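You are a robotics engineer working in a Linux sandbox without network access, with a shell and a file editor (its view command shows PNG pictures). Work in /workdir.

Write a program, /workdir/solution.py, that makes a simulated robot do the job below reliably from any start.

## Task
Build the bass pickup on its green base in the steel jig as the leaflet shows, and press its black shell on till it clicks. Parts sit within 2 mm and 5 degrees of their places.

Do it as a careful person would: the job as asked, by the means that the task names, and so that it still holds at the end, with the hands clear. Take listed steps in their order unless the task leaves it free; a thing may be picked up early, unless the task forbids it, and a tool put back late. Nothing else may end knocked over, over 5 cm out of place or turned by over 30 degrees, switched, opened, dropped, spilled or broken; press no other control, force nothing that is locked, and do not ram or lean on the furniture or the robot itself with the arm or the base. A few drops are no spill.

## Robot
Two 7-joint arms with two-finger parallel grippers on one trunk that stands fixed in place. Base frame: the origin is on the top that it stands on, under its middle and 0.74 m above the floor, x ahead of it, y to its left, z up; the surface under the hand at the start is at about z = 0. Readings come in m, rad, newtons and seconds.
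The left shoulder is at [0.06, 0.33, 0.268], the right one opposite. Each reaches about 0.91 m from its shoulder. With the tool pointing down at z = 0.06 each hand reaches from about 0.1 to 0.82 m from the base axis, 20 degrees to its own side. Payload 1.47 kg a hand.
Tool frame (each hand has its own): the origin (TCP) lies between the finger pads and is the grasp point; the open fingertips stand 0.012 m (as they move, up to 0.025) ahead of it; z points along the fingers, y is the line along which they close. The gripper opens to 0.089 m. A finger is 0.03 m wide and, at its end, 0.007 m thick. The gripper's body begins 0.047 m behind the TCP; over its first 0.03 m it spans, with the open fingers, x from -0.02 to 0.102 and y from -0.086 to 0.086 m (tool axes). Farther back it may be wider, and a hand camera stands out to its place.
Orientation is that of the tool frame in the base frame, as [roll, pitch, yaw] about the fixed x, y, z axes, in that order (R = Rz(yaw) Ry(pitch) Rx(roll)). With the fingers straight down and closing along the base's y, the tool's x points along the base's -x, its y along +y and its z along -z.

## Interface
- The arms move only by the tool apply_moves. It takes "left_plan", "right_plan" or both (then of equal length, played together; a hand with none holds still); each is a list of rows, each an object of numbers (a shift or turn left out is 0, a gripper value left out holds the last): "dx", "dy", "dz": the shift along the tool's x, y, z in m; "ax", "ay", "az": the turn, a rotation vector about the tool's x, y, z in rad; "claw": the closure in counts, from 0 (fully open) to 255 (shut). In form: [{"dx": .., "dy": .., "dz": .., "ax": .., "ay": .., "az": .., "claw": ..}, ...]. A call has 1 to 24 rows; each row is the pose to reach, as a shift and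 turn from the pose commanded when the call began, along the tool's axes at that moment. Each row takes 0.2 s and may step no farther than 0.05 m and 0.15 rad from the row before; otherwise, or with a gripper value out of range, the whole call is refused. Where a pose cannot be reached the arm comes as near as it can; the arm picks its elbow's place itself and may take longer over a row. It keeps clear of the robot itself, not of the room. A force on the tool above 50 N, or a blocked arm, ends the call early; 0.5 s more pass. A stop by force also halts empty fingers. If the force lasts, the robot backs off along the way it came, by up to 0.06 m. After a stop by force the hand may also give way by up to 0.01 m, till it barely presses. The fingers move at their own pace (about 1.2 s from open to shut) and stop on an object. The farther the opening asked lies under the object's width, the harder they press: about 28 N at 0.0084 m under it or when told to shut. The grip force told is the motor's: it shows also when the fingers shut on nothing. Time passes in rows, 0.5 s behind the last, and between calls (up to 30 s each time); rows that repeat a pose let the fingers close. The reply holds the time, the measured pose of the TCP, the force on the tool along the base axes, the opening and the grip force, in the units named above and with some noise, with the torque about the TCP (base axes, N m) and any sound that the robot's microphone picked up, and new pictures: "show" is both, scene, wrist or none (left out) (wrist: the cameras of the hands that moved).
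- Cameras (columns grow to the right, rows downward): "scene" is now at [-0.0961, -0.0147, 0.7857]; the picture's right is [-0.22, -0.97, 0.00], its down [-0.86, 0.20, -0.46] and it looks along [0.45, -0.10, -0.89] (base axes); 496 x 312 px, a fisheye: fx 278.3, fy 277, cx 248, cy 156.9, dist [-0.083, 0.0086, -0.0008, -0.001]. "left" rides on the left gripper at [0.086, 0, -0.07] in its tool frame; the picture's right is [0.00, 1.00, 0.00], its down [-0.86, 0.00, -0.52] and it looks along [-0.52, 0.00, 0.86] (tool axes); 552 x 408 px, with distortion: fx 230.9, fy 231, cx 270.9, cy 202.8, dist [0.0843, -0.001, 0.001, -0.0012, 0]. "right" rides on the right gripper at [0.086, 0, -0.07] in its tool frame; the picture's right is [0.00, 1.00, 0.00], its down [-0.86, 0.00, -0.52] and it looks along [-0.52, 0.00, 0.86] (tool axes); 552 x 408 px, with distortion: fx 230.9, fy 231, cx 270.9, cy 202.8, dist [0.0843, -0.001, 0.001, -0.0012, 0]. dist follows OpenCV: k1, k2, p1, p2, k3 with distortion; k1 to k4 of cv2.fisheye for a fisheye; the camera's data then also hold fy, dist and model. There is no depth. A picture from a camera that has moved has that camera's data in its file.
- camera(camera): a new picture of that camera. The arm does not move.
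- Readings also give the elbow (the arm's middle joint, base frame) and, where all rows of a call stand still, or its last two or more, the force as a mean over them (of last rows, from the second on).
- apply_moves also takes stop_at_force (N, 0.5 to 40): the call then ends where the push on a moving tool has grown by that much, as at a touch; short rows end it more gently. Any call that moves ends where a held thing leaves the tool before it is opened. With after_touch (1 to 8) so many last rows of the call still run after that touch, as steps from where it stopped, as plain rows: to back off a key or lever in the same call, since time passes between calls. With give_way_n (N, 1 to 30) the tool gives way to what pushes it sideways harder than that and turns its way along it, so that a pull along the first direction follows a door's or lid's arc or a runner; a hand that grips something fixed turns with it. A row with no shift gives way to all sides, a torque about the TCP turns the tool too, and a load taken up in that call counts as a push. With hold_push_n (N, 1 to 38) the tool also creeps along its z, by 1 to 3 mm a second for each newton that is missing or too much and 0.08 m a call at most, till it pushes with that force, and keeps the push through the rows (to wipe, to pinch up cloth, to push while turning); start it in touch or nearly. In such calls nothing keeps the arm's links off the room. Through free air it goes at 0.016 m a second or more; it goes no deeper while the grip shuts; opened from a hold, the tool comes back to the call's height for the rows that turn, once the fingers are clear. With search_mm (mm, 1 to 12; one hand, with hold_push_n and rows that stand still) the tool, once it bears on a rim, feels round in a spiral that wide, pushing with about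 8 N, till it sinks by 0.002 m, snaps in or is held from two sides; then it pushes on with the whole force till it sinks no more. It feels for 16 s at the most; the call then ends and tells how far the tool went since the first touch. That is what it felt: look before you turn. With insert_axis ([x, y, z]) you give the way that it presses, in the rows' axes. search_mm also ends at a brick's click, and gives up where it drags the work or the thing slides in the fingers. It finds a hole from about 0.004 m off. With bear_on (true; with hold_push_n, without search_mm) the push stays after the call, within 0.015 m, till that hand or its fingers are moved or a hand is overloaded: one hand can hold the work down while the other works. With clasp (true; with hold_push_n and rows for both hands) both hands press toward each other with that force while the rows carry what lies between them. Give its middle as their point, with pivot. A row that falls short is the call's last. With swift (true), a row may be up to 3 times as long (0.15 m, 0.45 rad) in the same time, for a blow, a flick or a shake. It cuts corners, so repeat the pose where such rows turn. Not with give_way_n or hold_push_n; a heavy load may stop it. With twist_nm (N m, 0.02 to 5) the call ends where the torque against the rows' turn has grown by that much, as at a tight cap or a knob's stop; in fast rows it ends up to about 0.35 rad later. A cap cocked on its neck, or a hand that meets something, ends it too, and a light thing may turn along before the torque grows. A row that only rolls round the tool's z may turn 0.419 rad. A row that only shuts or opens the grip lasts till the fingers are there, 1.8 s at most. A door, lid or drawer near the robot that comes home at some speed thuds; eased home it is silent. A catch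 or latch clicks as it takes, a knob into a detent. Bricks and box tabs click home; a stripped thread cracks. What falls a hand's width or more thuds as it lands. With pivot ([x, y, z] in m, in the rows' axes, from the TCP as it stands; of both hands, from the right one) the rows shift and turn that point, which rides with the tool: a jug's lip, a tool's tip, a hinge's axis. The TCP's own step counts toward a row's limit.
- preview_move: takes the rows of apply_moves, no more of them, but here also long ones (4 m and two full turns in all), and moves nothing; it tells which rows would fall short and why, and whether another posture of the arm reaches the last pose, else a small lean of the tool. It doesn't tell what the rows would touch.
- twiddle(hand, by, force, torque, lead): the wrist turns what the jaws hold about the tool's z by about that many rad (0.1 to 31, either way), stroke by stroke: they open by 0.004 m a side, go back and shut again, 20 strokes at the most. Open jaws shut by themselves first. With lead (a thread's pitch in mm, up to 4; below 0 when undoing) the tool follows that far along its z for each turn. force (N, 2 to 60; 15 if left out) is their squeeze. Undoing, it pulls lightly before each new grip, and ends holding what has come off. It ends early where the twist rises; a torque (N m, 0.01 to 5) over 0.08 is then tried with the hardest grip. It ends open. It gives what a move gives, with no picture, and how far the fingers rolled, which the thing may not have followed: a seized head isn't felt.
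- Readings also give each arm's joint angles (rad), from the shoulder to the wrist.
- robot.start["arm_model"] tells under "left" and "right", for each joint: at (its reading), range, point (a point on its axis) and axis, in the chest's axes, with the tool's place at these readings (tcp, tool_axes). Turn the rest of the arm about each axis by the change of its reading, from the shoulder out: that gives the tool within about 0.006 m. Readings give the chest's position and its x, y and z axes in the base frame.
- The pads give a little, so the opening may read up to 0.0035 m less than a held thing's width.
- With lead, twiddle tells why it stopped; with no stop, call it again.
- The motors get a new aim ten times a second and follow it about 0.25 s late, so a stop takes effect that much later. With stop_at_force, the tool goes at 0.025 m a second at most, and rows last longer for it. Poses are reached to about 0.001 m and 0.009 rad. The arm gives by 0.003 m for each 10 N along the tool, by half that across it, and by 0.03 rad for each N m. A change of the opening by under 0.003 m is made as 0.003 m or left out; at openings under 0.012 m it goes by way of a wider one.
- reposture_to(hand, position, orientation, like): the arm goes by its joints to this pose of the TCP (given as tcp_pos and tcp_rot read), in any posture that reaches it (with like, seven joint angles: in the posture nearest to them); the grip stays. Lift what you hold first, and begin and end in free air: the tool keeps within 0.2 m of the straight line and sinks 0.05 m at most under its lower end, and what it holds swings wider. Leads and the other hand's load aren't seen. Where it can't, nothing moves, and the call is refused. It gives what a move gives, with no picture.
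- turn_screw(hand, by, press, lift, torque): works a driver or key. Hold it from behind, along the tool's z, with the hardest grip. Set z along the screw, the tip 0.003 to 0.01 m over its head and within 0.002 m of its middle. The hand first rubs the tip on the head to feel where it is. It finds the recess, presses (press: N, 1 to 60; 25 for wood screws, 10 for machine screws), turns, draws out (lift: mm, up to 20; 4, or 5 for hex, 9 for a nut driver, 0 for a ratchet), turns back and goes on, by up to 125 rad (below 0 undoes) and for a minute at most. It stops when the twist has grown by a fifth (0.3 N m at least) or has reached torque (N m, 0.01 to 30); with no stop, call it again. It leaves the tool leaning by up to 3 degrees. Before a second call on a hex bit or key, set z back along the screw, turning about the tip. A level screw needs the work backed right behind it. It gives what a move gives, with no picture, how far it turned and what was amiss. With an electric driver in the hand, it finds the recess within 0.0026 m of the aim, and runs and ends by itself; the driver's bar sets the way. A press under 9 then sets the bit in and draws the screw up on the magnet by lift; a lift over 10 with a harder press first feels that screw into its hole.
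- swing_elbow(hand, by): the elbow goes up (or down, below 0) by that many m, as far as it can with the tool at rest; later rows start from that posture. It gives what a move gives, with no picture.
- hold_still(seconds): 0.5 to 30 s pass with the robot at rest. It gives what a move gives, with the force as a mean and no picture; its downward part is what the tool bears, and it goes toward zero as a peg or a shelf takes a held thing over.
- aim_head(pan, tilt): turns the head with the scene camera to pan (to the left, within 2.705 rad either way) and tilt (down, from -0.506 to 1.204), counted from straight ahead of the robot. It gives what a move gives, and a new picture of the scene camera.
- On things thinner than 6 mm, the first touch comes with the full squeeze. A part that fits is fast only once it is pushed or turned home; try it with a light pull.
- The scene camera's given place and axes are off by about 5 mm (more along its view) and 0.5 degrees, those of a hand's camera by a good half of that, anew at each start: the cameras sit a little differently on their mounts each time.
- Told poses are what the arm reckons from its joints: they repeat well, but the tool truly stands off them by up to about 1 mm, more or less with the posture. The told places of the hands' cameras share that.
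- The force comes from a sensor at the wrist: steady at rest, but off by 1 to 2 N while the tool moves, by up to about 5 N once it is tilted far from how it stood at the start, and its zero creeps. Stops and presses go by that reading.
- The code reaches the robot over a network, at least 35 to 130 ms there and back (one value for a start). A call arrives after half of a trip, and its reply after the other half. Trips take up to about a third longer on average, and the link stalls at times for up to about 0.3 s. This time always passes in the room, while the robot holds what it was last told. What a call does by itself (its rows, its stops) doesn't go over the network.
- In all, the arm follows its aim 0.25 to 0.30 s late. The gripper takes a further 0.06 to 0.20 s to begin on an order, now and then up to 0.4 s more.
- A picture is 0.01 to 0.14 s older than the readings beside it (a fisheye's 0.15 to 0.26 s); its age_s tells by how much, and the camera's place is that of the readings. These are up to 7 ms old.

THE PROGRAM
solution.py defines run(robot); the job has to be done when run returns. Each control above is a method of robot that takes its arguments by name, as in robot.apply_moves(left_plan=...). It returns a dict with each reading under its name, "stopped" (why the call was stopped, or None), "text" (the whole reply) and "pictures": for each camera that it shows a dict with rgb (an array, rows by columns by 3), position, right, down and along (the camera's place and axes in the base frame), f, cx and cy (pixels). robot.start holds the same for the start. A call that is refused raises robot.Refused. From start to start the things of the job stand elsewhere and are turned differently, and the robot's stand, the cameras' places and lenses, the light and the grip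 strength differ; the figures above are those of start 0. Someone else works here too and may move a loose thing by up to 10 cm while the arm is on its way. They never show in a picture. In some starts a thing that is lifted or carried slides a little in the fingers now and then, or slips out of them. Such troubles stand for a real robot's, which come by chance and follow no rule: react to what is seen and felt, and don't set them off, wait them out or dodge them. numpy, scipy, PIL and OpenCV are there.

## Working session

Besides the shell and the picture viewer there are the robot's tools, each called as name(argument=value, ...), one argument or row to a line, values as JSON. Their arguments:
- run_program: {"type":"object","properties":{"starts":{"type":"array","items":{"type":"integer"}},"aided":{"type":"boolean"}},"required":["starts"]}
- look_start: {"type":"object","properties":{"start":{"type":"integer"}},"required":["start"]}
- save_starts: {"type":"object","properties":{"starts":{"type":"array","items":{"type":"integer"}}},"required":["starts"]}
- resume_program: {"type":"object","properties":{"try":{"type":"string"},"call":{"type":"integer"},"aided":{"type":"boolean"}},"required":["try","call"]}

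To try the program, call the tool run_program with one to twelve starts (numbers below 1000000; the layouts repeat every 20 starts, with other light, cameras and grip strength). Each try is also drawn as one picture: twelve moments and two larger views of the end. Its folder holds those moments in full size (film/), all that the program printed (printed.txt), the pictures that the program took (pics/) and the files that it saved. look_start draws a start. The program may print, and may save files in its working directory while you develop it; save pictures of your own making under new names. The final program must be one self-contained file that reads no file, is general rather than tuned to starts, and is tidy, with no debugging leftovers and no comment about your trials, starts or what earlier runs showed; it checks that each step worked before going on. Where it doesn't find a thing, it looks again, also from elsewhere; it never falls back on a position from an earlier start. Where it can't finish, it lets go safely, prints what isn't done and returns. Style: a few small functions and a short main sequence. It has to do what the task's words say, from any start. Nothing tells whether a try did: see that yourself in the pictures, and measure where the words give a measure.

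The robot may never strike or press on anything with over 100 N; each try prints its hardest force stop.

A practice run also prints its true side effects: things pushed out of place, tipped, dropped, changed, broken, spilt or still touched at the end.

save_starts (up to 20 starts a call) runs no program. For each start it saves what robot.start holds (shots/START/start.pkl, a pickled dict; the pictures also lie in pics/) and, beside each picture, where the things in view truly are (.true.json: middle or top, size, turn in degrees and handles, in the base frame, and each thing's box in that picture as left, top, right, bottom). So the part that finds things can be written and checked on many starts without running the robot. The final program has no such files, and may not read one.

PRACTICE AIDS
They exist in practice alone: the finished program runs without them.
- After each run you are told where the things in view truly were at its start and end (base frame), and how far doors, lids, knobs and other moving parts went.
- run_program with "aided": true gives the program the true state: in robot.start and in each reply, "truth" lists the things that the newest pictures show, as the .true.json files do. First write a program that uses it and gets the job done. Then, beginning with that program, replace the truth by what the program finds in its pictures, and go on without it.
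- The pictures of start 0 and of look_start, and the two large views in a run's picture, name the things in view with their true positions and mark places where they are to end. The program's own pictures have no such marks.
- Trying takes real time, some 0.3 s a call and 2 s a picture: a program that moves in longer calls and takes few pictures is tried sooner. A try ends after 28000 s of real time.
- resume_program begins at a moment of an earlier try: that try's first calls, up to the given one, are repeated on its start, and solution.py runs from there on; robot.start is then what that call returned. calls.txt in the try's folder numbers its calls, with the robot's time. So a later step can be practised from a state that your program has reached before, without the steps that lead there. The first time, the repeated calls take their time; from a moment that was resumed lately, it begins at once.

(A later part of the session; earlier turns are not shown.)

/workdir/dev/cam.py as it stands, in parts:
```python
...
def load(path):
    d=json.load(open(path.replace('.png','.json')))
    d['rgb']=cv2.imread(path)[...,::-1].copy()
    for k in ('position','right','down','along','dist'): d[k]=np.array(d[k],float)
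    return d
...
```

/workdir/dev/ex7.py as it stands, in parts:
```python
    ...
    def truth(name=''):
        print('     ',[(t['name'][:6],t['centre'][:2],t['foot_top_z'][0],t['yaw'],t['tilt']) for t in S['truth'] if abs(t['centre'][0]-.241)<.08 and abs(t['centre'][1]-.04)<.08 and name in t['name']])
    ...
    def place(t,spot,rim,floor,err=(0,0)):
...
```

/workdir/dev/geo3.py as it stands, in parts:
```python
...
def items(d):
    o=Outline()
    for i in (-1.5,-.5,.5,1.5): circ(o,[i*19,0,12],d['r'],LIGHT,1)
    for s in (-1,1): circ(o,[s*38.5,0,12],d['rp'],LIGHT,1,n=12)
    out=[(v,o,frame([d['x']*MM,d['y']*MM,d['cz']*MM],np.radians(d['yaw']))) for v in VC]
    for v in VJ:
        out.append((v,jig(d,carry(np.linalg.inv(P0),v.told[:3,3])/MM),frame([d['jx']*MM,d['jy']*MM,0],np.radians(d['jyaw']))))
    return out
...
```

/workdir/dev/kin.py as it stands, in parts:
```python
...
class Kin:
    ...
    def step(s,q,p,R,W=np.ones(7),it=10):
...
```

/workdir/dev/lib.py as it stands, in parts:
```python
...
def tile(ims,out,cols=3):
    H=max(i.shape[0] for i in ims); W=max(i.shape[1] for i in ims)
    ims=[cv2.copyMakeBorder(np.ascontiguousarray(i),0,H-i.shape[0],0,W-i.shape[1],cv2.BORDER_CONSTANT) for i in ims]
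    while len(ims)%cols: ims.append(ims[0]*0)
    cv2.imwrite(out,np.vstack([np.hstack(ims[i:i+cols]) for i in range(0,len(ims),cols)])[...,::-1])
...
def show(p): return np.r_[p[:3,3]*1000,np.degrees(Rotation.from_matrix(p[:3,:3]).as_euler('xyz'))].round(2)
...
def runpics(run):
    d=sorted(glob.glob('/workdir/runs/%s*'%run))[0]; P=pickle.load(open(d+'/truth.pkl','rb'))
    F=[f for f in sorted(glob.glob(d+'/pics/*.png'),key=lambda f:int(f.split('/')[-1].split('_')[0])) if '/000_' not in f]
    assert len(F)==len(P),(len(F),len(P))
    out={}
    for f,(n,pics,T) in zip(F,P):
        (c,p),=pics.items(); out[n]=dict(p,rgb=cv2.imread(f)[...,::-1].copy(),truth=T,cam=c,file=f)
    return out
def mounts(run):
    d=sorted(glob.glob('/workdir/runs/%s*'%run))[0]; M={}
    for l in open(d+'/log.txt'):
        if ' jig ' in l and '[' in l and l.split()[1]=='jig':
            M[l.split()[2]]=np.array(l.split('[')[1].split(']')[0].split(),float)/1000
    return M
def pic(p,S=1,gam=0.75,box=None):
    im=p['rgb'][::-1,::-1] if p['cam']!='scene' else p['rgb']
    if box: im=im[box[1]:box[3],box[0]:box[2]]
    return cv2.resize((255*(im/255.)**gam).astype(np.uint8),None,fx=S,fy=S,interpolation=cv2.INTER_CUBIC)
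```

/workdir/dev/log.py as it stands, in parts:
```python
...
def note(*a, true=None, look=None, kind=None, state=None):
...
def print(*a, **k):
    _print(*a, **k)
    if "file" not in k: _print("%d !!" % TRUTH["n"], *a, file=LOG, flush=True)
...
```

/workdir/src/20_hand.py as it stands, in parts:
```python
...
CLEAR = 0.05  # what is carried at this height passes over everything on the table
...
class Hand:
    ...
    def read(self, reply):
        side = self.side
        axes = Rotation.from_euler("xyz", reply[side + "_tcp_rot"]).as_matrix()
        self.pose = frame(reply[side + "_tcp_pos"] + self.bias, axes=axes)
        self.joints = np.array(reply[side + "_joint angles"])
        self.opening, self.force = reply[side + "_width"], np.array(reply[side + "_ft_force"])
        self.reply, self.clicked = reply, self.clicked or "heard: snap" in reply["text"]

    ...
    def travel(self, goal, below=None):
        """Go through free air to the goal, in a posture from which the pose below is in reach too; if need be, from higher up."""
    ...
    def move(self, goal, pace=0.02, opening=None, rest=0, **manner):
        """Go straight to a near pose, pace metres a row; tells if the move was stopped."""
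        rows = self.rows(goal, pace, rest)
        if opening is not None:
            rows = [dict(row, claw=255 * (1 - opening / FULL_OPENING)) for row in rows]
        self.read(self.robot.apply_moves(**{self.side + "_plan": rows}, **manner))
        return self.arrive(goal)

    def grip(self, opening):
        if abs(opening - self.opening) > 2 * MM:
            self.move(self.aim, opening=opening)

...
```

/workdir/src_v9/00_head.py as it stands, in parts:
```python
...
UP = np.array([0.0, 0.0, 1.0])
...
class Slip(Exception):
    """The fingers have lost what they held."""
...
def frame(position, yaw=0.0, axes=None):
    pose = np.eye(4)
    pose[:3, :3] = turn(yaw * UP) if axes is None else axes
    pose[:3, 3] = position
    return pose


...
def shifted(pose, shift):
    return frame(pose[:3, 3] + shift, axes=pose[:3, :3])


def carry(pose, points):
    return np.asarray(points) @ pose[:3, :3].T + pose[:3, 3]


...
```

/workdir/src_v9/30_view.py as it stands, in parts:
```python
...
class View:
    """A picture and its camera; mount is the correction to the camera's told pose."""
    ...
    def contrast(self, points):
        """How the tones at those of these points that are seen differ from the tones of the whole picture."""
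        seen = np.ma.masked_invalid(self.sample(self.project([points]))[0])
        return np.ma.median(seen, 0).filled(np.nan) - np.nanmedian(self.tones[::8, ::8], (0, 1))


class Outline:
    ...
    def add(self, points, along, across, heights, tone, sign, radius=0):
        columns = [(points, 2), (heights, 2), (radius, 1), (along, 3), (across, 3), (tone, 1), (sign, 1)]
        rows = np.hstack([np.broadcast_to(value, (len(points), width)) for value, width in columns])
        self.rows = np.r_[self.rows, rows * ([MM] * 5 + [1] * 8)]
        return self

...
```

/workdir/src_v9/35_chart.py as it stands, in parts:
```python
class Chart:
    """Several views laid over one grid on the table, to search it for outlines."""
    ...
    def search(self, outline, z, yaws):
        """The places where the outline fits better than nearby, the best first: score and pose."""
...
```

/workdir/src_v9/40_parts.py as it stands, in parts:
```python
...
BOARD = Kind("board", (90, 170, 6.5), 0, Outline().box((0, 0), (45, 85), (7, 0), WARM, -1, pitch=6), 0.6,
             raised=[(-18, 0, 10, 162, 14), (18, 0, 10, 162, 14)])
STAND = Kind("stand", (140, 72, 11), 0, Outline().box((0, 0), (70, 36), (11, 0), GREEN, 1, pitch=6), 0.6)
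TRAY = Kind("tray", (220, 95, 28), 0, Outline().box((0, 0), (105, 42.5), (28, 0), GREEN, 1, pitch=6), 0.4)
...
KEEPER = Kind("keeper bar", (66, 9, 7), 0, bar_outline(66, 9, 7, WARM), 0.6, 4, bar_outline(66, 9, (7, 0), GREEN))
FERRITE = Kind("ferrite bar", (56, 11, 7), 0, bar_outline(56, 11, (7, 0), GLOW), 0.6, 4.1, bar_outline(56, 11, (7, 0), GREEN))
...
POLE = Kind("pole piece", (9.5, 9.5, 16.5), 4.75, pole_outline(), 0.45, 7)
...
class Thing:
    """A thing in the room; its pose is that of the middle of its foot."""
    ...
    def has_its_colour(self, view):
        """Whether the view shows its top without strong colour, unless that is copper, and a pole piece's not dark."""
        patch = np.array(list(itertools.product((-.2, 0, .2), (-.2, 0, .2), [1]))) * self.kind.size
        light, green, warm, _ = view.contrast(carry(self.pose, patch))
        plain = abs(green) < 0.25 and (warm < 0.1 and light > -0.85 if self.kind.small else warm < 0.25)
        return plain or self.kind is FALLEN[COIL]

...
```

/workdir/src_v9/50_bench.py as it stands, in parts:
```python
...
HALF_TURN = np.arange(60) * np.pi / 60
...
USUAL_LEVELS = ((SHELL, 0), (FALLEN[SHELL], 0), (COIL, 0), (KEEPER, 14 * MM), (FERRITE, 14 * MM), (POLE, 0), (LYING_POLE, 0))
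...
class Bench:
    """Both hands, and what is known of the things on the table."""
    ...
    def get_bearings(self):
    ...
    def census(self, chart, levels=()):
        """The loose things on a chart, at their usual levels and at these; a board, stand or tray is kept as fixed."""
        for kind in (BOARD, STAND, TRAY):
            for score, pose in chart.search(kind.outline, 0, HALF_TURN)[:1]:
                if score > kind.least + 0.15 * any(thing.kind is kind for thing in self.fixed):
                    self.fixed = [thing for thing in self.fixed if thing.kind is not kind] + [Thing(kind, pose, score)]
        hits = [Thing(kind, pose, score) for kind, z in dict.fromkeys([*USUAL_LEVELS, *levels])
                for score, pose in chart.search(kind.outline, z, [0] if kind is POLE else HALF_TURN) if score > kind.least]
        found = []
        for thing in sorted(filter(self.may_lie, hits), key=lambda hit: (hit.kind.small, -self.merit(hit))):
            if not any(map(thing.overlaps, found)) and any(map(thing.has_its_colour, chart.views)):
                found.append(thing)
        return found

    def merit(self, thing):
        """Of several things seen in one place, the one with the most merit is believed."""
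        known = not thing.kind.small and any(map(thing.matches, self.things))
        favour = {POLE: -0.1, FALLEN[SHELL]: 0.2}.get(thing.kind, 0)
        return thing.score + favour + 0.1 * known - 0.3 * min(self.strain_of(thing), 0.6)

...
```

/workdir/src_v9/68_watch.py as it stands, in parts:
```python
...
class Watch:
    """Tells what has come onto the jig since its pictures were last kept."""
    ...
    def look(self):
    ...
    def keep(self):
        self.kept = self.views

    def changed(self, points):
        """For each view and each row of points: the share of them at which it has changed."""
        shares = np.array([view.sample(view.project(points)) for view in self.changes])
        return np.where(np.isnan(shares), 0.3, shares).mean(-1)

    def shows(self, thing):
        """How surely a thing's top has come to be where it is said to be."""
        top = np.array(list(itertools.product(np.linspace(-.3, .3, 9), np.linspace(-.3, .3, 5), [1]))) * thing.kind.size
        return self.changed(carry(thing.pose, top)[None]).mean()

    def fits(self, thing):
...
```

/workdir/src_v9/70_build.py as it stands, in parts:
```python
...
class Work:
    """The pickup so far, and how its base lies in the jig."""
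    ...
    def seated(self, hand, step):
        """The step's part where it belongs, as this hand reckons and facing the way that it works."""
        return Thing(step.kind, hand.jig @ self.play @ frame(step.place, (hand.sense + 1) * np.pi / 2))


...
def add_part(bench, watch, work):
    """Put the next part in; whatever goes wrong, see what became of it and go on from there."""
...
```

```bash
cd /workdir; cat dev/lib.py | head -60; ls runs/063_start104/pics | grep png | head -40 | tr '\n' ' '; cat src/35_chart.py
```

```text
import sys,glob,pickle,json
sys.path.insert(0,'/workdir/dev')
import cam
from cam import load
import numpy as np, cv2
np.set_printoptions(precision=3,suppress=True,linewidth=170)
def note(*a,**k): pass
for f in sorted(glob.glob('/workdir/src/*.py')): exec(compile(open(f).read(),f,'exec'))
def overlay(view, outline, pose, S=4, pad=25, reach=1.5, gam=0.7):
    P=np.linalg.inv(view.camera)@pose
    pts,e,n,st=find_edges(view,outline,P,reach); at=view.pixels(carry(P,pts))
    if not len(at): return np.zeros((10,10,3),np.uint8)
    x0,y0=np.maximum(at.min(0)-pad,0).astype(int); x1,y1=np.minimum(at.max(0)+pad,view.rgb.shape[1::-1]).astype(int)
    im=cv2.resize((255*(view.rgb[y0:y1,x0:x1]/255.)**gam).astype(np.uint8),None,fx=S,fy=S,interpolation=cv2.INTER_CUBIC)
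    for a,b,s in zip(at,e,st):
        cv2.circle(im,tuple(np.round(((a-[x0,y0])+.5)*S-.5).astype(int)),1,(255,0,0) if s>0.2 else (0,0,255),-1)
    return im[::-1,::-1].copy()
def tile(ims,out,cols=3):
    H=max(i.shape[0] for i in ims); W=max(i.shape[1] for i in ims)
    ims=[cv2.copyMakeBorder(np.ascontiguousarray(i),0,H-i.shape[0],0,W-i.shape[1],cv2.BORDER_CONSTANT) for i in ims]
    while len(ims)%cols: ims.append(ims[0]*0)
    cv2.imwrite(out,np.vstack([np.hstack(ims[i:i+cols]) for i in range(0,len(ims),cols)])[...,::-1])
def topv(view,pose,hx,hy,z,res,gam=0.7):
    X,Y=np.meshgrid(np.arange(-hx,hx,res),np.arange(hy,-hy,-res))
    uv=view.project(carry(pose,np.stack([X,Y,0*X+z],-1)*MM)).astype(np.float32)
    return (255*(cv2.remap(view.rgb,uv[...,0],uv[...,1],cv2.INTER_CUBIC)/255.)**gam).astype(np.uint8)
def show(p): return np.r_[p[:3,3]*1000,np.degrees(Rotation.from_matrix(p[:3,:3]).as_euler('xyz'))].round(2)
def dataset(path):
    D=pickle.load(open(path,'rb'))
    D['views']=[View(p,D[h]['mount'],0.089) for h in ('left','right') for p in D[h]['survey']]
    D['calviews']=[View(p,D[h]['mount'],0.089) for h in ('left','right') for p in D[h]['cal']]
    D['jig']=D['left']['jig']; return D
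def near_truth(D,name,pose):
    T=[t for t in D['truth'] if name in t['name']]
    if not T: return 999,0
    t=min(T,key=lambda t:np.linalg.norm(t['centre'][:2]-pose[:2,3]))
    return np.linalg.norm(t['centre'][:2]-pose[:2,3])*1000, (np.degrees(heading(pose))-t['yaw']+90)%180-90
def runpics(run):
    d=sorted(glob.glob('/workdir/runs/%s*'%run))[0]; P=pickle.load(open(d+'/truth.pkl','rb'))
    F=[f for f in sorted(glob.glob(d+'/pics/*.png'),key=lambda f:int(f.split('/')[-1].split('_')[0])) if '/000_' not in f]
    assert len(F)==len(P),(len(F),len(P))
    out={}
    for f,(n,pics,T) in zip(F,P):
        (c,p),=pics.items(); out[n]=dict(p,rgb=cv2.imread(f)[...,::-1].copy(),truth=T,cam=c,file=f)
    return out
def mounts(run):
    d=sorted(glob.glob('/workdir/runs/%s*'%run))[0]; M={}
    for l in open(d+'/log.txt'):
        if ' jig ' in l and '[' in l and l.split()[1]=='jig':
            M[l.split()[2]]=np.array(l.split('[')[1].split(']')[0].split(),float)/1000
    return M
def pic(p,S=1,gam=0.75,box=None):
    im=p['rgb'][::-1,::-1] if p['cam']!='scene' else p['rgb']
    if box: im=im[box[1]:box[3],box[0]:box[2]]
    return cv2.resize((255*(im/255.)**gam).astype(np.uint8),None,fx=S,fy=S,interpolation=cv2.INTER_CUBIC)
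000_left.png 000_right.png 000_scene.png 001_scene.png 007_right.png 010_right.png 012_right.png 014_right.png 024_right.png 026_right.png 028_right.png 032_right.png 038_left.png 040_left.png 043_left.png 045_left.png 055_left.png 057_left.png 060_left.png 063_left.png 068_right.png 071_right.png 073_right.png 079_left.png 084_right.png 089_left.png 094_right.png 099_left.png 104_right.png 109_left.png 114_right.png 116_right.png 133_left.png 148_right.png 153_left.png 156_left.png 159_left.png 162_right.png 164_right.png 170_right.png class Chart:
    """Several views laid over one grid on the table, to search it for outlines."""

    WAYS = 16

    def __init__(self, views, low, high, cell=1.5 * MM):
        self.views, self.low, self.cell = views, np.array(low), cell
        self.grid = np.stack(np.meshgrid(*(np.arange(a, b, cell) for a, b in zip(low, high)), indexing="ij"), -1)

    def slopes(self, view, z, tone):
        """How a tone changes from cell to cell at height z, and how well the view shows each cell."""
        pixels = view.project(np.dstack([self.grid, np.full(self.grid.shape[:2], z)])).astype(np.float32)
        (ux, vx), (uy, vy) = (np.moveaxis(change, -1, 0) for change in np.gradient(pixels, axis=(0, 1)))
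        slopes = np.array(np.gradient(cv2.GaussianBlur(view.sample(pixels)[..., tone], (3, 3), 0.6))) / FAINT[tone]
        strength = np.hypot(*slopes)
        weight = np.where(np.isnan(strength), 0, np.minimum(np.abs(ux * vy - uy * vx), 3) ** 2)
        return np.nan_to_num(slopes / np.sqrt(strength ** 2 + 1)), weight

    def edges(self, tone, far, near):
        """For each of the ways across the table: how clearly the views show the tone rising along it."""
        total, weights = np.zeros((2, self.WAYS, *self.grid.shape[:2]), np.float32)
        ways = turn(np.outer(np.arange(self.WAYS), 2 * np.pi / self.WAYS * UP))[:, :2, 0].astype(np.float32)
        for view, z in itertools.product(self.views, {far, near} - {None}):
            slopes, weight = self.slopes(view, z, tone)
            toward = (view.camera[:2, 3] - self.grid).astype(np.float32)
            for way, across in enumerate(ways):
                share = weight if far == near else weight * ((toward @ across > 0) == (z == near))
                rise = across[0] * slopes[0] + across[1] * slopes[1]
                total[way] += rise * np.abs(rise) * share
                weights[way] += share
        return total / (weights + 0.1)

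    def scores(self, outline, z, yaw, edges):
        """For each cell: how well the outline fits with its origin there."""
        rows, axes = outline.rows[outline.rows[:, 4] == 0], turn(yaw * UP)[:2, :2]
        shifts = np.round(rows[:, :2] @ axes.T / self.cell).astype(int)
        ways = np.round((np.arctan2(rows[:, 9], rows[:, 8]) + yaw) / (2 * np.pi) * self.WAYS).astype(int) % self.WAYS
        total = np.zeros(self.grid.shape[:2], np.float32)
        for row, shift, way in zip(rows, shifts, ways):
            far, near = (None if np.isnan(height) else round(z + height, 4) for height in row[2:4])
            to, of = (tuple(slice(max(0, s), max(0, n + min(0, s))) for s, n in zip(step, total.shape)) for step in (-shift, shift))
            (np.add if row[12] > 0 else np.subtract)(total[to], edges(int(row[11]), far, near)[way][of], out=total[to])
        return total / len(rows)

    def search(self, outline, z, yaws):
        """The places where the outline fits better than nearby, the best first: score and pose."""
        best, turned = np.zeros((2, *self.grid.shape[:2]), np.float32)
        edges = functools.cache(self.edges)
        for yaw in yaws:
            scores = self.scores(outline, z, yaw, edges)
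            turned[scores > best] = yaw
            best = np.maximum(best, scores)
        peaks = (best == cv2.dilate(best, np.ones((7, 7)))) & (best > 0.1)
        hits = sorted(zip(best[peaks], self.grid[peaks], turned[peaks]), key=lambda hit: -hit[0])
        return [(score, frame([*place, z], yaw)) for score, place, yaw in hits[:40]]
```

```bash
cd /workdir/dev; cat > t104.py <<'E'
from lib import *
P=runpics('063_start104'); M=mounts('063_start104')
ns=[n for n in P if 40<n<=160 and P[n]['cam']=='left']
print(ns)
for n in ns: print(n, (np.array(P[n]['position'])*1000).round(), np.round(P[n]['along'],2))
tile([pic(P[n],0.7) for n in ns[:9]],'../tmp/a.png',3)
E
python t104.py
```

```text
[43, 45, 47, 50, 63, 71, 79, 87, 108, 126, 129, 131, 157, 159]
43 [143.  30. 220.] [ 0.16  0.1  -0.98]
45 [160. 229. 220.] [ 0.2   0.   -0.98]
47 [441. 248. 220.] [ 0.1  -0.17 -0.98]
50 [432.  37. 219.] [ 0.09 -0.17 -0.98]
63 [375.  11. 201.] [-0.16  0.1  -0.98]
71 [174.  29. 201.] [ 0.17 -0.1  -0.98]
79 [377. 198. 200.] [-0.17 -0.09 -0.98]
87 [190. 208. 200.] [ 0.   -0.19 -0.98]
108 [548. 189. 200.] [-0.19  0.   -0.98]
126 [ 36. 199. 200.] [-0.16 -0.1  -0.98]
129 [370. 344. 200.] [-0.1   0.16 -0.98]
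131 [181. 344. 200.] [ 0.1   0.17 -0.98]
157 [291. 113. 200.] [-0.17 -0.09 -0.98]
159 [311.  88. 150.] [ 0.16  0.49 -0.86]
```

View /workdir/tmp/a.png

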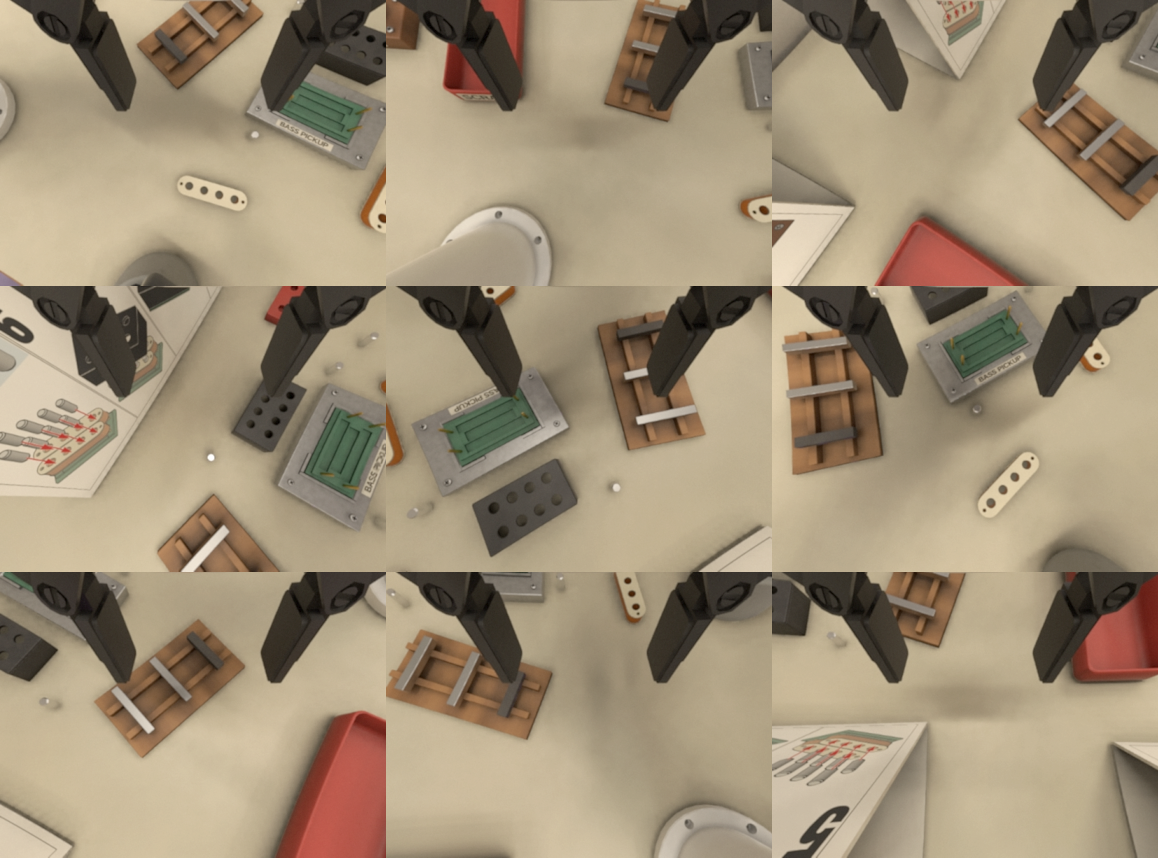

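```bash
cd /workdir/dev; cat > t104.py <<'E'
from lib import *
P=runpics('063_start104'); M=mounts('063_start104')
S=pickle.load(open(sorted(glob.glob('../runs/063_start104/state_*.pkl'),key=lambda f:int(f.split('_')[-1][:-4]))[0],'rb'))
print([(k,show(p),round(float(s),2)) for k,p,s in S['fixed']])
S=pickle.load(open('../runs/063_start104/state_190.pkl','rb'))
print([(k,show(p),round(float(s),2)) for k,p,s in S['fixed']])
for ns in ([43,45,47,50],[63],[71],[79],[157]):
    views=[View(P[n],M['left'],0.089) for n in ns]
    ch=Chart(views,(.2,0),(.47,.27))
    print(ns,'board',[(round(float(s),2),show(p)[[0,1,5]]) for s,p in ch.search(BOARD.outline,0,HALF_TURN)[:2]])
    for k in (KEEPER,FERRITE):
        print('  ',k.name,[(round(float(s),2),show(p)[[0,1,5]],[Thing(k,p).has_its_colour(v) for v in views]) for s,p in ch.search(k.outline,.014,HALF_TURN)[:2]])
E
python t104.py
```

```text
[('jig', array([291.58, -60.2 ,   0.19,  -0.11,   0.  , -90.14]), 1.0), ('board', array([327.5, 132.3,   0. ,   0. ,   0. ,  72. ]), 0.87), ('stand', array([ 416. , -260.7,    0. ,    0. ,    0. ,   90. ]), 0.94), ('tray', array([306.5, 138.3,   0. ,   0. ,   0. , 162. ]), 0.44)]
[('jig', array([291.58, -60.2 ,   0.19,  -0.11,   0.  , -90.14]), 1.0), ('stand', array([ 416. , -260.7,    0. ,    0. ,    0. ,   90. ]), 0.94), ('tray', array([363.5, 360.3,   0. ,   0. ,   0. ,   0. ]), 0.84), ('board', array([326. , 131.8,   0. ,   0. ,   0. ,  72. ]), 0.93), ('keeper bar', array([279.76, -59.56,  14.72,   0.11,  -0.  ,  89.76]), 1.0)]
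[43, 45, 47, 50] board [(0.88, array([327.5, 132. ,  72. ])), (0.53, array([350. , 124.5,  72. ]))]
   keeper bar [(0.86, array([378.5, 115.5,  72. ]), [np.True_, np.True_, np.True_, np.True_]), (0.84, array([326., 132.,  72.]), [np.True_, np.True_, np.True_, False])]
   ferrite bar [(0.84, array([273.5, 148.5,  72. ]), [np.True_, np.True_, np.True_, False]), (0.61, array([378.5, 118.5,  72. ]), [False, np.True_, np.True_, np.True_])]
[63] board [(0.71, array([327.5, 132. ,  72. ])), (0.44, array([351.5, 124.5,  72. ]))]
   keeper bar [(0.89, array([378.5, 115.5,  72. ]), [np.True_]), (0.58, array([276.5, 153. ,  72. ]), [np.True_])]
   ferrite bar [(0.7, array([377. , 112.5,  72. ]), [np.True_]), (0.63, array([273.5, 150. ,  72. ]), [np.True_])]
[71] board [(0.6, array([326., 129.,  72.])), (0.47, array([305. , 136.5,  72. ]))]
   keeper bar [(0.87, array([326. , 130.5,  72. ]), [np.True_]), (0.66, array([273.5, 148.5,  69. ]), [np.True_])]
   ferrite bar [(0.89, array([273.5, 147. ,  69. ]), [np.True_]), (0.58, array([327.5, 126. ,  72. ]), [np.True_])]
[79] board [(0.83, array([326., 132.,  72.])), (0.54, array([294.5, 142.5,  72. ]))]
   keeper bar [(0.9, array([324.5, 132. ,  72. ]), [np.True_]), (0.78, array([377., 114.,  72.]), [np.True_])]
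   ferrite bar [(0.89, array([272., 150.,  72.]), [np.True_]), (0.72, array([326. , 136.5,  72. ]), [np.True_])]
[157] board [(0.78, array([326., 132.,  72.])), (0.61, array([297.5, 141. ,  72. ]))]
   keeper bar [(0.93, array([326., 132.,  72.]), [np.True_]), (0.74, array([377., 114.,  72.]), [np.True_])]
   ferrite bar [(0.89, array([273.5, 148.5,  72. ]), [np.True_]), (0.7, array([327.5, 136.5,  72. ]), [np.True_])]
```

```bash
cd /workdir/dev; cat > tfix.py <<'E'
from lib import *
import os
ok={'tray':[], 'stand':[], 'board':[]}; bad=[]; miss=[]
for d in sorted(glob.glob('../runs/*')):
    F=sorted(glob.glob(d+'/state_*.pkl'),key=lambda f:int(f.split('_')[-1][:-4]))
    if not F or int(F[0].split('_')[-1][:-4])>90 or int(d.split('/')[-1][:3])<30: continue
    seen=set(); b0=None
    for i,f in enumerate(F):
        S=pickle.load(open(f,'rb')); j=S['jig'][:2,3]
        K={k:(p,s) for k,p,s in S['fixed']}
        for k,off in (('tray',(.075,.42)),('stand',(.125,-.2)),('board',None)):
            if k not in K:
                if i==0: miss.append((d[8:],k))
                continue
            p,s=K[k]
            if off is None:
                if b0 is None: b0=p[:2,3]
                e=np.linalg.norm(p[:2,3]-b0)
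            else: e=np.linalg.norm(p[:2,3]-j-off)
            key=(k,round(float(s),3))
            if key in seen: continue
            seen.add(key)
            (ok[k].append(round(float(s),2)) if e<.015 else bad.append((d[8:],i,k,round(float(s),2),((p[:2,3]-j)*1000).round())))
for k,v in ok.items(): print(k,len(v),sorted(v)[:25])
print('miss',miss)
for b in bad: print(b)
E
python tfix.py
```

```text
tray 80 [0.44, 0.47, 0.49, 0.5, 0.5, 0.5, 0.5, 0.5, 0.5, 0.51, 0.51, 0.51, 0.51, 0.51, 0.52, 0.53, 0.53, 0.53, 0.54, 0.54, 0.55, 0.55, 0.55, 0.55, 0.56]
stand 107 [0.76, 0.77, 0.79, 0.8, 0.8, 0.8, 0.81, 0.82, 0.82, 0.82, 0.82, 0.82, 0.83, 0.86, 0.86, 0.87, 0.88, 0.88, 0.88, 0.89, 0.89, 0.89, 0.9, 0.9, 0.91]
board 158 [0.73, 0.73, 0.73, 0.74, 0.75, 0.75, 0.76, 0.76, 0.76, 0.76, 0.76, 0.77, 0.77, 0.77, 0.77, 0.77, 0.77, 0.77, 0.77, 0.77, 0.77, 0.78, 0.78, 0.78, 0.78]
miss [('030_start24', 'tray'), ('030_start25', 'tray'), ('030_start39', 'tray'), ('030_start39', 'board'), ('031_start26', 'tray'), ('031_start27', 'tray'), ('031_start29', 'tray'), ('031_start31', 'tray'), ('031_start38', 'tray')]
('061_start127', 13, 'board', 0.78, array([103., 419.]))
('063_start104', 0, 'tray', 0.44, array([ 15., 198.]))
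```

```bash
cd /workdir/dev; cat > tcol.py <<'E'
from lib import *
R={'tray':[], 'stand':[], 'board':[]}; KK={'tray':TRAY,'stand':STAND,'board':BOARD}
for d in sorted(glob.glob('../runs/063*')+glob.glob('../runs/061*')+glob.glob('../runs/058*')):
    run=d[8:]
    F=sorted(glob.glob(d+'/state_*.pkl'),key=lambda f:int(f.split('_')[-1][:-4]))
    S=pickle.load(open(F[1],'rb')); M=mounts(run)
    T=pickle.load(open(d+'/truth.pkl','rb'))
    G=[f for f in sorted(glob.glob(d+'/pics/*.png'),key=lambda f:int(f.split('/')[-1].split('_')[0])) if '/000_' not in f]
    views=[]
    for f,(n,pics,_) in list(zip(G,T))[1:17]:
        (c,p),=pics.items()
        if c!='scene': views.append(View(dict(p,rgb=cv2.imread(f)[...,::-1].copy()),M[c],.089))
    for k,p,s in S['fixed']:
        if k in R:
            patch=carry(p,np.array(list(itertools.product((-.2,0,.2),(-.2,0,.2),[1])))*KK[k].size)
            g=np.array([v.contrast(patch)[1] for v in views]); g=g[~np.isnan(g)]
            R[k].append((g.min(),g.max(),len(g)) if len(g) else (np.nan,np.nan,0))
for k,v in R.items():
    v=np.array(v); print(k,'min',np.sort(v[:,0]).round(2),'\n max',np.sort(v[:,1]).round(2), v[:,2].min())
E
python tcol.py
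```

```text
tray min [-1.09 -1.07 -1.07 -1.07 -1.06 -1.06 -1.06 -1.05 -1.05 -1.05 -1.04 -1.04 -1.03 -1.03 -1.03 -1.02 -1.01 -1.01 -1.01 -1.   -1.   -1.   -0.98 -0.97 -0.95 -0.94] 
 max [-1.03 -1.   -0.97 -0.95 -0.94 -0.94 -0.94 -0.94 -0.93 -0.93 -0.92 -0.92 -0.92 -0.91 -0.91 -0.91 -0.9  -0.9  -0.89 -0.89 -0.89 -0.88 -0.86 -0.86 -0.86 -0.79] 1.0
stand min [-1.16 -1.11 -1.09 -1.09 -1.08 -1.08 -1.08 -1.07 -1.07 -1.07 -1.07 -1.07 -1.06 -1.06 -1.05 -1.05 -1.05 -1.05 -1.05 -1.05 -1.04 -1.04 -1.04 -1.03 -1.03 -1.01] 
 max [-0.9  -0.89 -0.89 -0.89 -0.89 -0.89 -0.89 -0.89 -0.87 -0.86 -0.86 -0.86 -0.86 -0.86 -0.86 -0.86 -0.85 -0.85 -0.85 -0.85 -0.85 -0.84 -0.84 -0.58 -0.55 -0.54] 5.0
board min [-0.32 -0.31 -0.28 -0.28 -0.26 -0.26 -0.26 -0.25 -0.25 -0.25 -0.24 -0.24 -0.24 -0.24 -0.24 -0.23 -0.22 -0.22 -0.21 -0.21 -0.2  -0.2  -0.19 -0.17 -0.15 -0.15] 
 max [-0.18 -0.17 -0.16 -0.16 -0.16 -0.15 -0.15 -0.15 -0.14 -0.14 -0.14 -0.13 -0.13 -0.12 -0.12 -0.12 -0.12 -0.12 -0.11 -0.11 -0.09 -0.09 -0.07 -0.05 -0.03 -0.03] 6.0
```

```bash
cd /workdir; cat > tmp/ed.py <<'E'
def sub(path, a, b):
    s = open(path).read(); assert s.count(a) == 1, (path, a, s.count(a)); open(path, "w").write(s.replace(a, b))
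E
python - <<'E'
import sys; sys.path.insert(0,'tmp')
from ed import sub
sub("src/50_bench.py", '''        for kind in (BOARD, STAND, TRAY):
            for score, pose in chart.search(kind.outline, 0, HALF_TURN)[:1]:
                if score > kind.least + 0.15 * any(thing.kind is kind for thing in self.fixed):
                    self.fixed = [thing for thing in self.fixed if thing.kind is not kind] + [Thing(kind, pose, score)]
        hits = [Thing(kind, pose, score) for kind, z in dict.fromkeys([*USUAL_LEVELS, *levels])
                for score, pose in chart.search(kind.outline, z, [0] if kind is POLE else HALF_TURN) if score > kind.least]
        found = []
        for thing in sorted(filter(self.may_lie, hits), key=lambda hit: (hit.kind.small, -self.merit(hit))):
            if not any(map(thing.overlaps, found)) and any(map(thing.has_its_colour, chart.views)):
                found.append(thing)
''', '''        def seen(kind, z):
            places = chart.search(kind.outline, z, [0] if kind is POLE else HALF_TURN)
            return [Thing(kind, pose, score) for score, pose in places if score > kind.least]

        def credible(thing, others):
            return not any(map(thing.overlaps, others)) and any(map(thing.has_its_colour, chart.views))

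        for kind in (BOARD, STAND, TRAY):
            others = [thing for thing in self.fixed if thing.kind is not kind]
            least = kind.least + 0.15 * (others != self.fixed)
            for thing in [hit for hit in seen(kind, 0) if hit.score > least and credible(hit, others)][:1]:
                self.fixed = others + [thing]
        hits, found = [hit for level in dict.fromkeys([*USUAL_LEVELS, *levels]) for hit in seen(*level)], []
        for thing in sorted(filter(self.may_lie, hits), key=lambda hit: (hit.kind.small, -self.merit(hit))):
            if credible(thing, found):
                found.append(thing)
''')
sub("src/40_parts.py", '''        """Whether the view shows its top without strong colour, unless that is copper, and a pole piece's not dark."""
''', '''        """Whether the view shows its top as it should be: only a stand or tray is red, and a pole piece is not dark."""
''')
sub("src/40_parts.py", '''        plain = abs(green) < 0.25''', '''        if self.kind in (BOARD, STAND, TRAY):
            return green > -0.5 if self.kind is BOARD else green < -0.5
        plain = abs(green) < 0.25''')
sub("src/68_watch.py", '''        """How surely a thing's top has come to be where it is said to be."""
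        top = np.array(list(itertools.product(np.linspace(-.3, .3, 9), np.linspace(-.3, .3, 5), [1]))) * thing.kind.size
        return self.changed(carry(thing.pose, top)[None]).mean()
''', '''        """How surely a thing's top has come to be where it is said to be; a bar's must show at both ends too."""
        stretches = [(-.3, .3)] + [(-.46, -.38), (.38, .46)] * (thing.kind in (KEEPER, FERRITE))
        top = [list(itertools.product(np.linspace(*stretch, 9), np.linspace(-.3, .3, 5), [1])) for stretch in stretches]
        return self.changed(carry(thing.pose, top * thing.kind.size)).mean(0).min()
''')
E
cat > dev/ex21.py <<'E'


_insert = insert
RNG = np.random.default_rng(int(__import__("time").time() * 1000) % 100000)
DROPS = collections.Counter()
def insert(hand, work, step):
    DROPS[step] += 1
    if DROPS[step] == 1:
        seat = work.seated(hand, step).pose @ frame([RNG.choice([-1, 1]) * RNG.uniform(.004, .022), RNG.normal(0, .001), 0], RNG.normal(0, .03))
        pose = shifted(seat @ np.linalg.inv(hand.load.pose), (CLEAR - step.place[2]) * UP)
        hand.travel(pose)
        hand.move(shifted(pose, (step.rim + .001 + (.004 if step.kind is FERRITE else 0) - CLEAR) * UP), pace=.004, stop_at_force=3)
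        note("DROP", np.linalg.inv(hand.jig) @ hand.pose @ hand.load.pose)
        hand.load = None
        hand.grip(hand.opening + 0.008)
        raise Slip("dropped on purpose")
    _insert(hand, work, step)
def run(robot):
    bench, work = Bench(robot), Work()
    watch = Watch(bench)
    bench.get_bearings(); watch.look(); watch.keep()
    try:
        while len(work.done) < 3: add_part(bench, watch, work)
    except (DeadEnd, Trouble, Slip) as t: print("END", t)
    watch.look()
    note("FINAL", [(t["name"][:4], carry(np.linalg.inv(bench.jig), t["centre"]) * 1000, t["tilt"]) for t in TRUTH["now"] if "bar" in t["name"]])
E
./mk.sh dev/ex21.py
```

```text
1688 solution.py
```

run_program(
  starts=[104,105,106,108,109,111],
  aided=true,
)

```text
start 104: the program ran to its end; ended at 655 s after 364 calls; force stops 0; side effects: none; picture: runs/064_start104/film.png
truly, at the start (base frame, m): ferrite bar middle [0.274, 0.149, 0.018], turned -108.0 degrees; keeper bar middle [0.327, 0.132, 0.018], turned -108.0 degrees; keeper bar middle [0.379, 0.116, 0.018], turned -108.0 degrees; pickup coil middle [0.234, -0.168, 0.006], turned -4.0 degrees; pickup coil middle [0.132, 0.004, 0.006], turned -76.0 degrees; pole piece middle [0.466, -0.355, 0.008], turned 15.0 degrees; pole piece middle [0.459, -0.452, 0.008], turned -163.0 degrees; pole piece middle [0.336, -0.158, 0.008], turned 41.0 degrees; pole piece middle [0.419, 0.027, 0.008], turned 178.0 degrees; pole piece middle [0.317, -0.214, 0.008], turned -159.0 degrees; pickup shell middle [0.385, -0.061, 0.011], turned -91.0 degrees; leaflet middle [0.623, -0.068, 0.133], turned -89.0 degrees; ribbed board middle [0.327, 0.132, 0.007], turned -108.0 degrees; pickup base middle [0.291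, -0.06, 0.023], turned -90.0 degrees; pole stand middle [0.416, -0.26, 0.006], turned -90.0 degrees; scrap tray middle [0.366, 0.36, 0.014], turned -90.0 degrees
truly, at the end (base frame, m): ferrite bar middle [0.291, -0.06, 0.019], turned -90.0 degrees; keeper bar middle [0.28, -0.06, 0.019], turned 90.0 degrees; keeper bar middle [0.304, -0.061, 0.019], turned 90.0 degrees; pickup coil middle [0.234, -0.168, 0.006], turned -4.0 degrees; pickup coil middle [0.132, 0.004, 0.006], turned -76.0 degrees; pole piece middle [0.419, 0.027, 0.008], turned 178.0 degrees; pole piece middle [0.223, -0.008, 0.008], turned -7.0 degrees; pickup shell middle [0.385, -0.061, 0.011], turned -91.0 degrees; pickup base middle [0.291, -0.06, 0.023], turned -90.0 degrees; ribbed board middle [0.327, 0.132, 0.007], turned -108.0 degrees; pole stand middle [0.416, -0.26, 0.006], turned -90.0 degrees; chrome plate middle [0.366, 0.56, 0.035], turned -90.0 degrees; leaflet middle [0.623, -0.068, 0.133], turned -89.0 degrees; scrap tray middle [0.366, 0.36, 0.014], turned -90.0 degrees
dropped on purpose
dropped on purpose
dropped on purpose
calls 364 pics 98 cpu 75

start 105: the program ran to its end; ended at 750 s after 440 calls; force stops 0; side effects: none; picture: runs/064_start105/film.png
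truly, at the start (base frame, m): ferrite bar middle [0.176, 0.283, 0.018], turned -119.0 degrees; keeper bar middle [0.224, 0.256, 0.018], turned -119.0 degrees; keeper bar middle [0.272, 0.229, 0.018], turned -119.0 degrees; pickup coil middle [0.102, -0.046, 0.006], turned 59.0 degrees; pickup coil middle [0.249, -0.177, 0.006], turned 15.0 degrees; pole piece middle [0.253, -0.1, 0.008], turned -173.0 degrees; pole piece middle [0.338, -0.019, 0.008], turned -127.0 degrees; pole piece middle [0.346, -0.266, 0.008], turned 49.0 degrees; pickup shell middle [0.385, 0.076, 0.011], turned 136.0 degrees; leaflet middle [0.567, 0.012, 0.133], turned -89.0 degrees; scrap tray middle [0.316, 0.46, 0.014], turned -90.0 degrees; pole stand middle [0.366, -0.16, 0.006], turned -90.0 degrees; dome knob middle [0.316, 0.608, 0.053], turned -90.0 degrees; pickup base middle [0.241, 0.04, 0.023], turned -90.0 degrees; knurled nut middle [0.316, 0.608, 0.039], turned -90.0 degrees; ribbed board middle [0.224, 0.256, 0.007], turned -119.0 degrees
truly, at the end (base frame, m): ferrite bar middle [0.241, 0.04, 0.019], turned -90.0 degrees; keeper bar middle [0.254, 0.04, 0.019], turned 90.0 degrees; keeper bar middle [0.23, 0.041, 0.019], turned -90.0 degrees; pickup coil middle [0.102, -0.046, 0.006], turned 59.0 degrees; pickup coil middle [0.249, -0.177, 0.006], turned 15.0 degrees; pole piece middle [0.297, 0.162, 0.008], turned 21.0 degrees; pole piece middle [0.338, -0.019, 0.008], turned -127.0 degrees; pole piece middle [0.124, 0.07, 0.008], turned 29.0 degrees; pickup shell middle [0.385, 0.076, 0.011], turned 136.0 degrees; pickup base middle [0.241, 0.04, 0.023], turned -90.0 degrees; ribbed board middle [0.224, 0.256, 0.007], turned -119.0 degrees; pole stand middle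 [0.366, -0.16, 0.006], turned -90.0 degrees; leaflet middle [0.567, 0.012, 0.133], turned -89.0 degrees; scrap tray middle [0.316, 0.46, 0.014], turned -90.0 degrees; rusty plate middle [0.316, 0.85, 0.019], turned 0.0 degrees; leaflet middle [0.589, 0.66, 0.133], turned -90.0 degrees
dropped on purpose
dropped on purpose
dropped on purpose
calls 399 pics 100 cpu 120

start 106: the program ran to its end; ended at 570 s after 324 calls; force stops 0; side effects: none; picture: runs/064_start106/film.png
truly, at the start (base frame, m): ferrite bar middle [0.309, 0.161, 0.018], turned -78.0 degrees; keeper bar middle [0.363, 0.173, 0.018], turned -78.0 degrees; keeper bar middle [0.417, 0.184, 0.018], turned -78.0 degrees; pickup coil middle [0.279, -0.215, 0.006], turned 77.0 degrees; pickup coil middle [0.189, -0.084, 0.006], turned -122.0 degrees; pole piece middle [0.305, -0.316, 0.008], turned -75.0 degrees; pole piece middle [0.357, -0.117, 0.008], turned -50.0 degrees; pole piece middle [0.364, -0.027, 0.008], turned 24.0 degrees; pole piece middle [0.467, -0.331, 0.008], turned -110.0 degrees; pickup shell middle [0.421, -0.006, 0.011], turned 103.0 degrees; leaflet middle [0.599, -0.053, 0.133], turned -96.0 degrees; pickup base middle [0.291, -0.01, 0.023], turned -90.0 degrees; ribbed board middle [0.363, 0.173, 0.007], turned -78.0 degrees; pole stand middle [0.416, -0.21, 0.006], turned -90.0 degrees
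truly, at the end (base frame, m): ferrite bar middle [0.291, -0.011, 0.019], turned -90.0 degrees; keeper bar middle [0.279, -0.01, 0.019], turned 90.0 degrees; keeper bar middle [0.303, -0.01, 0.019], turned -90.0 degrees; pickup coil middle [0.279, -0.215, 0.006], turned 77.0 degrees; pickup coil middle [0.189, -0.084, 0.006], turned -122.0 degrees; pole piece middle [0.233, 0.103, 0.008], turned 109.0 degrees; pole piece middle [0.364, -0.027, 0.008], turned 24.0 degrees; pickup shell middle [0.421, -0.006, 0.011], turned 103.0 degrees; pickup base middle [0.291, -0.01, 0.023], turned -90.0 degrees; ribbed board middle [0.363, 0.173, 0.007], turned -78.0 degrees; pole stand middle [0.416, -0.21, 0.006], turned -90.0 degrees; leaflet middle [0.599, -0.053, 0.133], turned -96.0 degrees; rusty plate middle [0.366, 0.8, 0.019], turned 0.0 degrees; scrap tray middle [0.366, 0.41, 0.014], turned -90.0 degrees
dropped on purpose
the keeper bar is not in the fingers
dropped on purpose
dropped on purpose
calls 324 pics 89 cpu 65

start 108: the program ran to its end; ended at 694 s after 392 calls; force stops 0; side effects: none; picture: runs/064_start108/film.png
truly, at the start (base frame, m): ferrite bar middle [0.241, 0.278, 0.018], turned -117.0 degrees; keeper bar middle [0.29, 0.254, 0.018], turned -117.0 degrees; keeper bar middle [0.339, 0.229, 0.018], turned -117.0 degrees; pickup coil middle [0.136, -0.002, 0.006], turned -85.0 degrees; pickup coil middle [0.264, -0.21, 0.006], turned -165.0 degrees; pole piece middle [0.356, -0.092, 0.008], turned 33.0 degrees; pole piece middle [0.33, -0.126, 0.008], turned -52.0 degrees; pole piece middle [0.351, -0.243, 0.008], turned -10.0 degrees; pole piece middle [0.481, -0.172, 0.008], turned 105.0 degrees; pole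 piece middle [0.486, -0.247, 0.008], turned -95.0 degrees; pickup shell middle [0.439, -0.007, 0.011], turned -30.0 degrees; leaflet middle [0.621, 0.103, 0.133], turned -87.0 degrees; pole stand middle [0.416, -0.16, 0.006], turned -90.0 degrees; ribbed board middle [0.29, 0.254, 0.007], turned -117.0 degrees; pickup base middle [0.291, 0.04, 0.023], turned -90.0 degrees; scrap tray middle [0.366, 0.46, 0.014], turned -90.0 degrees
truly, at the end (base frame, m): ferrite bar middle [0.29, 0.04, 0.019], turned -90.0 degrees; keeper bar middle [0.278, 0.04, 0.019], turned -90.0 degrees; keeper bar middle [0.303, 0.041, 0.019], turned -90.0 degrees; pickup coil middle [0.136, -0.002, 0.006], turned -85.0 degrees; pickup coil middle [0.264, -0.21, 0.006], turned -165.0 degrees; pole piece middle [0.207, 0.133, 0.008], turned 121.0 degrees; pole piece middle [0.173, 0.11, 0.008], turned 25.0 degrees; pickup shell middle [0.439, -0.007, 0.011], turned -30.0 degrees; pickup base middle [0.291, 0.04, 0.023], turned -90.0 degrees; ribbed board middle [0.29, 0.254, 0.007], turned -117.0 degrees; pole stand middle [0.416, -0.16, 0.006], turned -90.0 degrees; dome knob middle [0.366, 0.608, 0.053], turned -90.0 degrees; chrome plate middle [0.366, 0.66, 0.035], turned -90.0 degrees; leaflet middle [0.621, 0.103, 0.133], turned -87.0 degrees; scrap tray middle [0.366, 0.46, 0.014], turned -90.0 degrees; rusty plate middle [0.366, 0.85, 0.019], turned 0.0 degrees
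the keeper bar is not in the fingers
dropped on purpose
the fingers missed the keeper bar
the fingers missed the keeper bar
dropped on purpose
the fingers missed the ferrite bar
calls 392 pics 114 cpu 84

start 109: the program ran to its end; ended at 1060 s after 635 calls; force stops 0; side effects: none; picture: runs/064_start109/film.png
truly, at the start (base frame, m): ferrite bar middle [0.219, 0.189, 0.018], turned -105.0 degrees; keeper bar middle [0.273, 0.175, 0.018], turned -105.0 degrees; keeper bar middle [0.326, 0.161, 0.018], turned -105.0 degrees; pickup coil middle [0.17, -0.053, 0.006], turned -24.0 degrees; pickup coil middle [0.418, -0.379, 0.006], turned -6.0 degrees; pole piece middle [0.403, 0.035, 0.008], turned -56.0 degrees; pole piece middle [0.297, -0.2, 0.008], turned -34.0 degrees; pole piece middle [0.427, -0.094, 0.008], turned 44.0 degrees; pole piece middle [0.415, -0.039, 0.008], turned -41.0 degrees; pole piece middle [0.537, -0.236, 0.008], turned 113.0 degrees; pole piece middle [0.337, -0.146, 0.008], turned 3.0 degrees; pole piece middle [0.385, -0.019, 0.008], turned -136.0 degrees; pole piece middle [0.366, 0.022, 0.008], turned 77.0 degrees; pickup shell middle [0.172, -0.235, 0.011], turned 34.0 degrees; pole stand middle [0.416, -0.26, 0.006], turned -90.0 degrees; leaflet middle [0.618, 0.014, 0.133], turned -92.0 degrees
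truly, at the end (base frame, m): ferrite bar middle [0.291, -0.06, 0.019], turned 90.0 degrees; keeper bar middle [0.279, -0.061, 0.019], turned 89.0 degrees; keeper bar middle [0.304, -0.061, 0.019], turned 90.0 degrees; pickup coil middle [0.17, -0.053, 0.006], turned -24.0 degrees; pickup coil middle [0.418, -0.379, 0.006], turned -6.0 degrees; pole piece middle [0.403, 0.035, 0.008], turned -56.0 degrees; pole piece middle [0.427, -0.094, 0.008], turned 44.0 degrees; pole piece middle [0.415, -0.039, 0.008], turned -41.0 degrees; pole piece middle [0.385, -0.019, 0.008], turned -136.0 degrees; pole piece middle [0.366, 0.022, 0.008], turned 77.0 degrees; pickup shell middle [0.172, -0.235, 0.011], turned 34.0 degrees; pickup base middle [0.291, -0.06, 0.023], turned -90.0 degrees; ribbed board middle [0.273, 0.175, 0.007], turned -105.0 degrees; pole stand middle [0.416, -0.26, 0.006], turned -90.0 degrees; chrome plate middle [0.366, 0.56, 0.035], turned -90.0 degrees; leaflet middle [0.618, 0.014, 0.133], turned -92.0 degrees
dropped on purpose
the keeper bar is not in the fingers
the fingers met something beside the keeper bar on its edge
the fingers met something beside the keeper bar on its edge
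the keeper bar is not in the fingers
dropped on purpose
dropped on purpose
the fingers missed the ferrite bar
the fingers missed the ferrite bar
calls 622 pics 167 cpu 147

start 111: the program ran to its end; ended at 646 s after 392 calls; force stops 0; side effects: none; picture: runs/064_start111/film.png
truly, at the start (base frame, m): ferrite bar middle [0.268, 0.154, 0.018], turned -100.0 degrees; keeper bar middle [0.322, 0.145, 0.018], turned -100.0 degrees; keeper bar middle [0.376, 0.135, 0.018], turned -100.0 degrees; pickup coil middle [0.169, -0.055, 0.006], turned -4.0 degrees; pickup coil middle [0.288, -0.202, 0.006], turned -68.0 degrees; pole piece middle [0.357, -0.031, 0.008], turned 138.0 degrees; pole piece middle [0.314, -0.34, 0.008], turned -114.0 degrees; pole piece middle [0.471, -0.032, 0.008], turned -162.0 degrees; pole piece middle [0.308, -0.28, 0.008], turned -143.0 degrees; pole piece middle [0.354, -0.186, 0.008], turned -36.0 degrees; pickup shell middle [0.385, 0.292, 0.011], turned 175.0 degrees; pickup base middle [0.291, -0.01, 0.023], turned -90.0 degrees; ribbed board middle [0.322, 0.145, 0.007], turned -100.0 degrees; leaflet middle [0.616, -0.068, 0.133], turned -88.0 degrees; pole stand middle [0.416, -0.21, 0.006], turned -90.0 degrees
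truly, at the end (base frame, m): ferrite bar middle [0.291, -0.01, 0.019], turned -90.0 degrees; keeper bar middle [0.303, -0.009, 0.019], turned -90.0 degrees; keeper bar middle [0.279, -0.009, 0.019], turned 90.0 degrees; pickup coil middle [0.169, -0.055, 0.006], turned -4.0 degrees; pickup coil middle [0.288, -0.202, 0.006], turned -68.0 degrees; pole piece middle [0.357, -0.031, 0.008], turned 138.0 degrees; pole piece middle [0.21, 0.048, 0.008], turned 91.0 degrees; pickup shell middle [0.385, 0.292, 0.011], turned 175.0 degrees; pickup base middle [0.291, -0.01, 0.023], turned -90.0 degrees; ribbed board middle [0.322, 0.145, 0.007], turned -100.0 degrees; pole stand middle [0.416, -0.21, 0.006], turned -90.0 degrees; leaflet middle [0.616, -0.068, 0.133], turned -88.0 degrees; rusty plate middle [0.366, 0.8, 0.019], turned 0.0 degrees; scrap tray middle [0.366, 0.41, 0.014], turned -90.0 degrees
dropped on purpose
dropped on purpose
dropped on purpose
the fingers missed the ferrite bar
calls 376 pics 106 cpu 73
```

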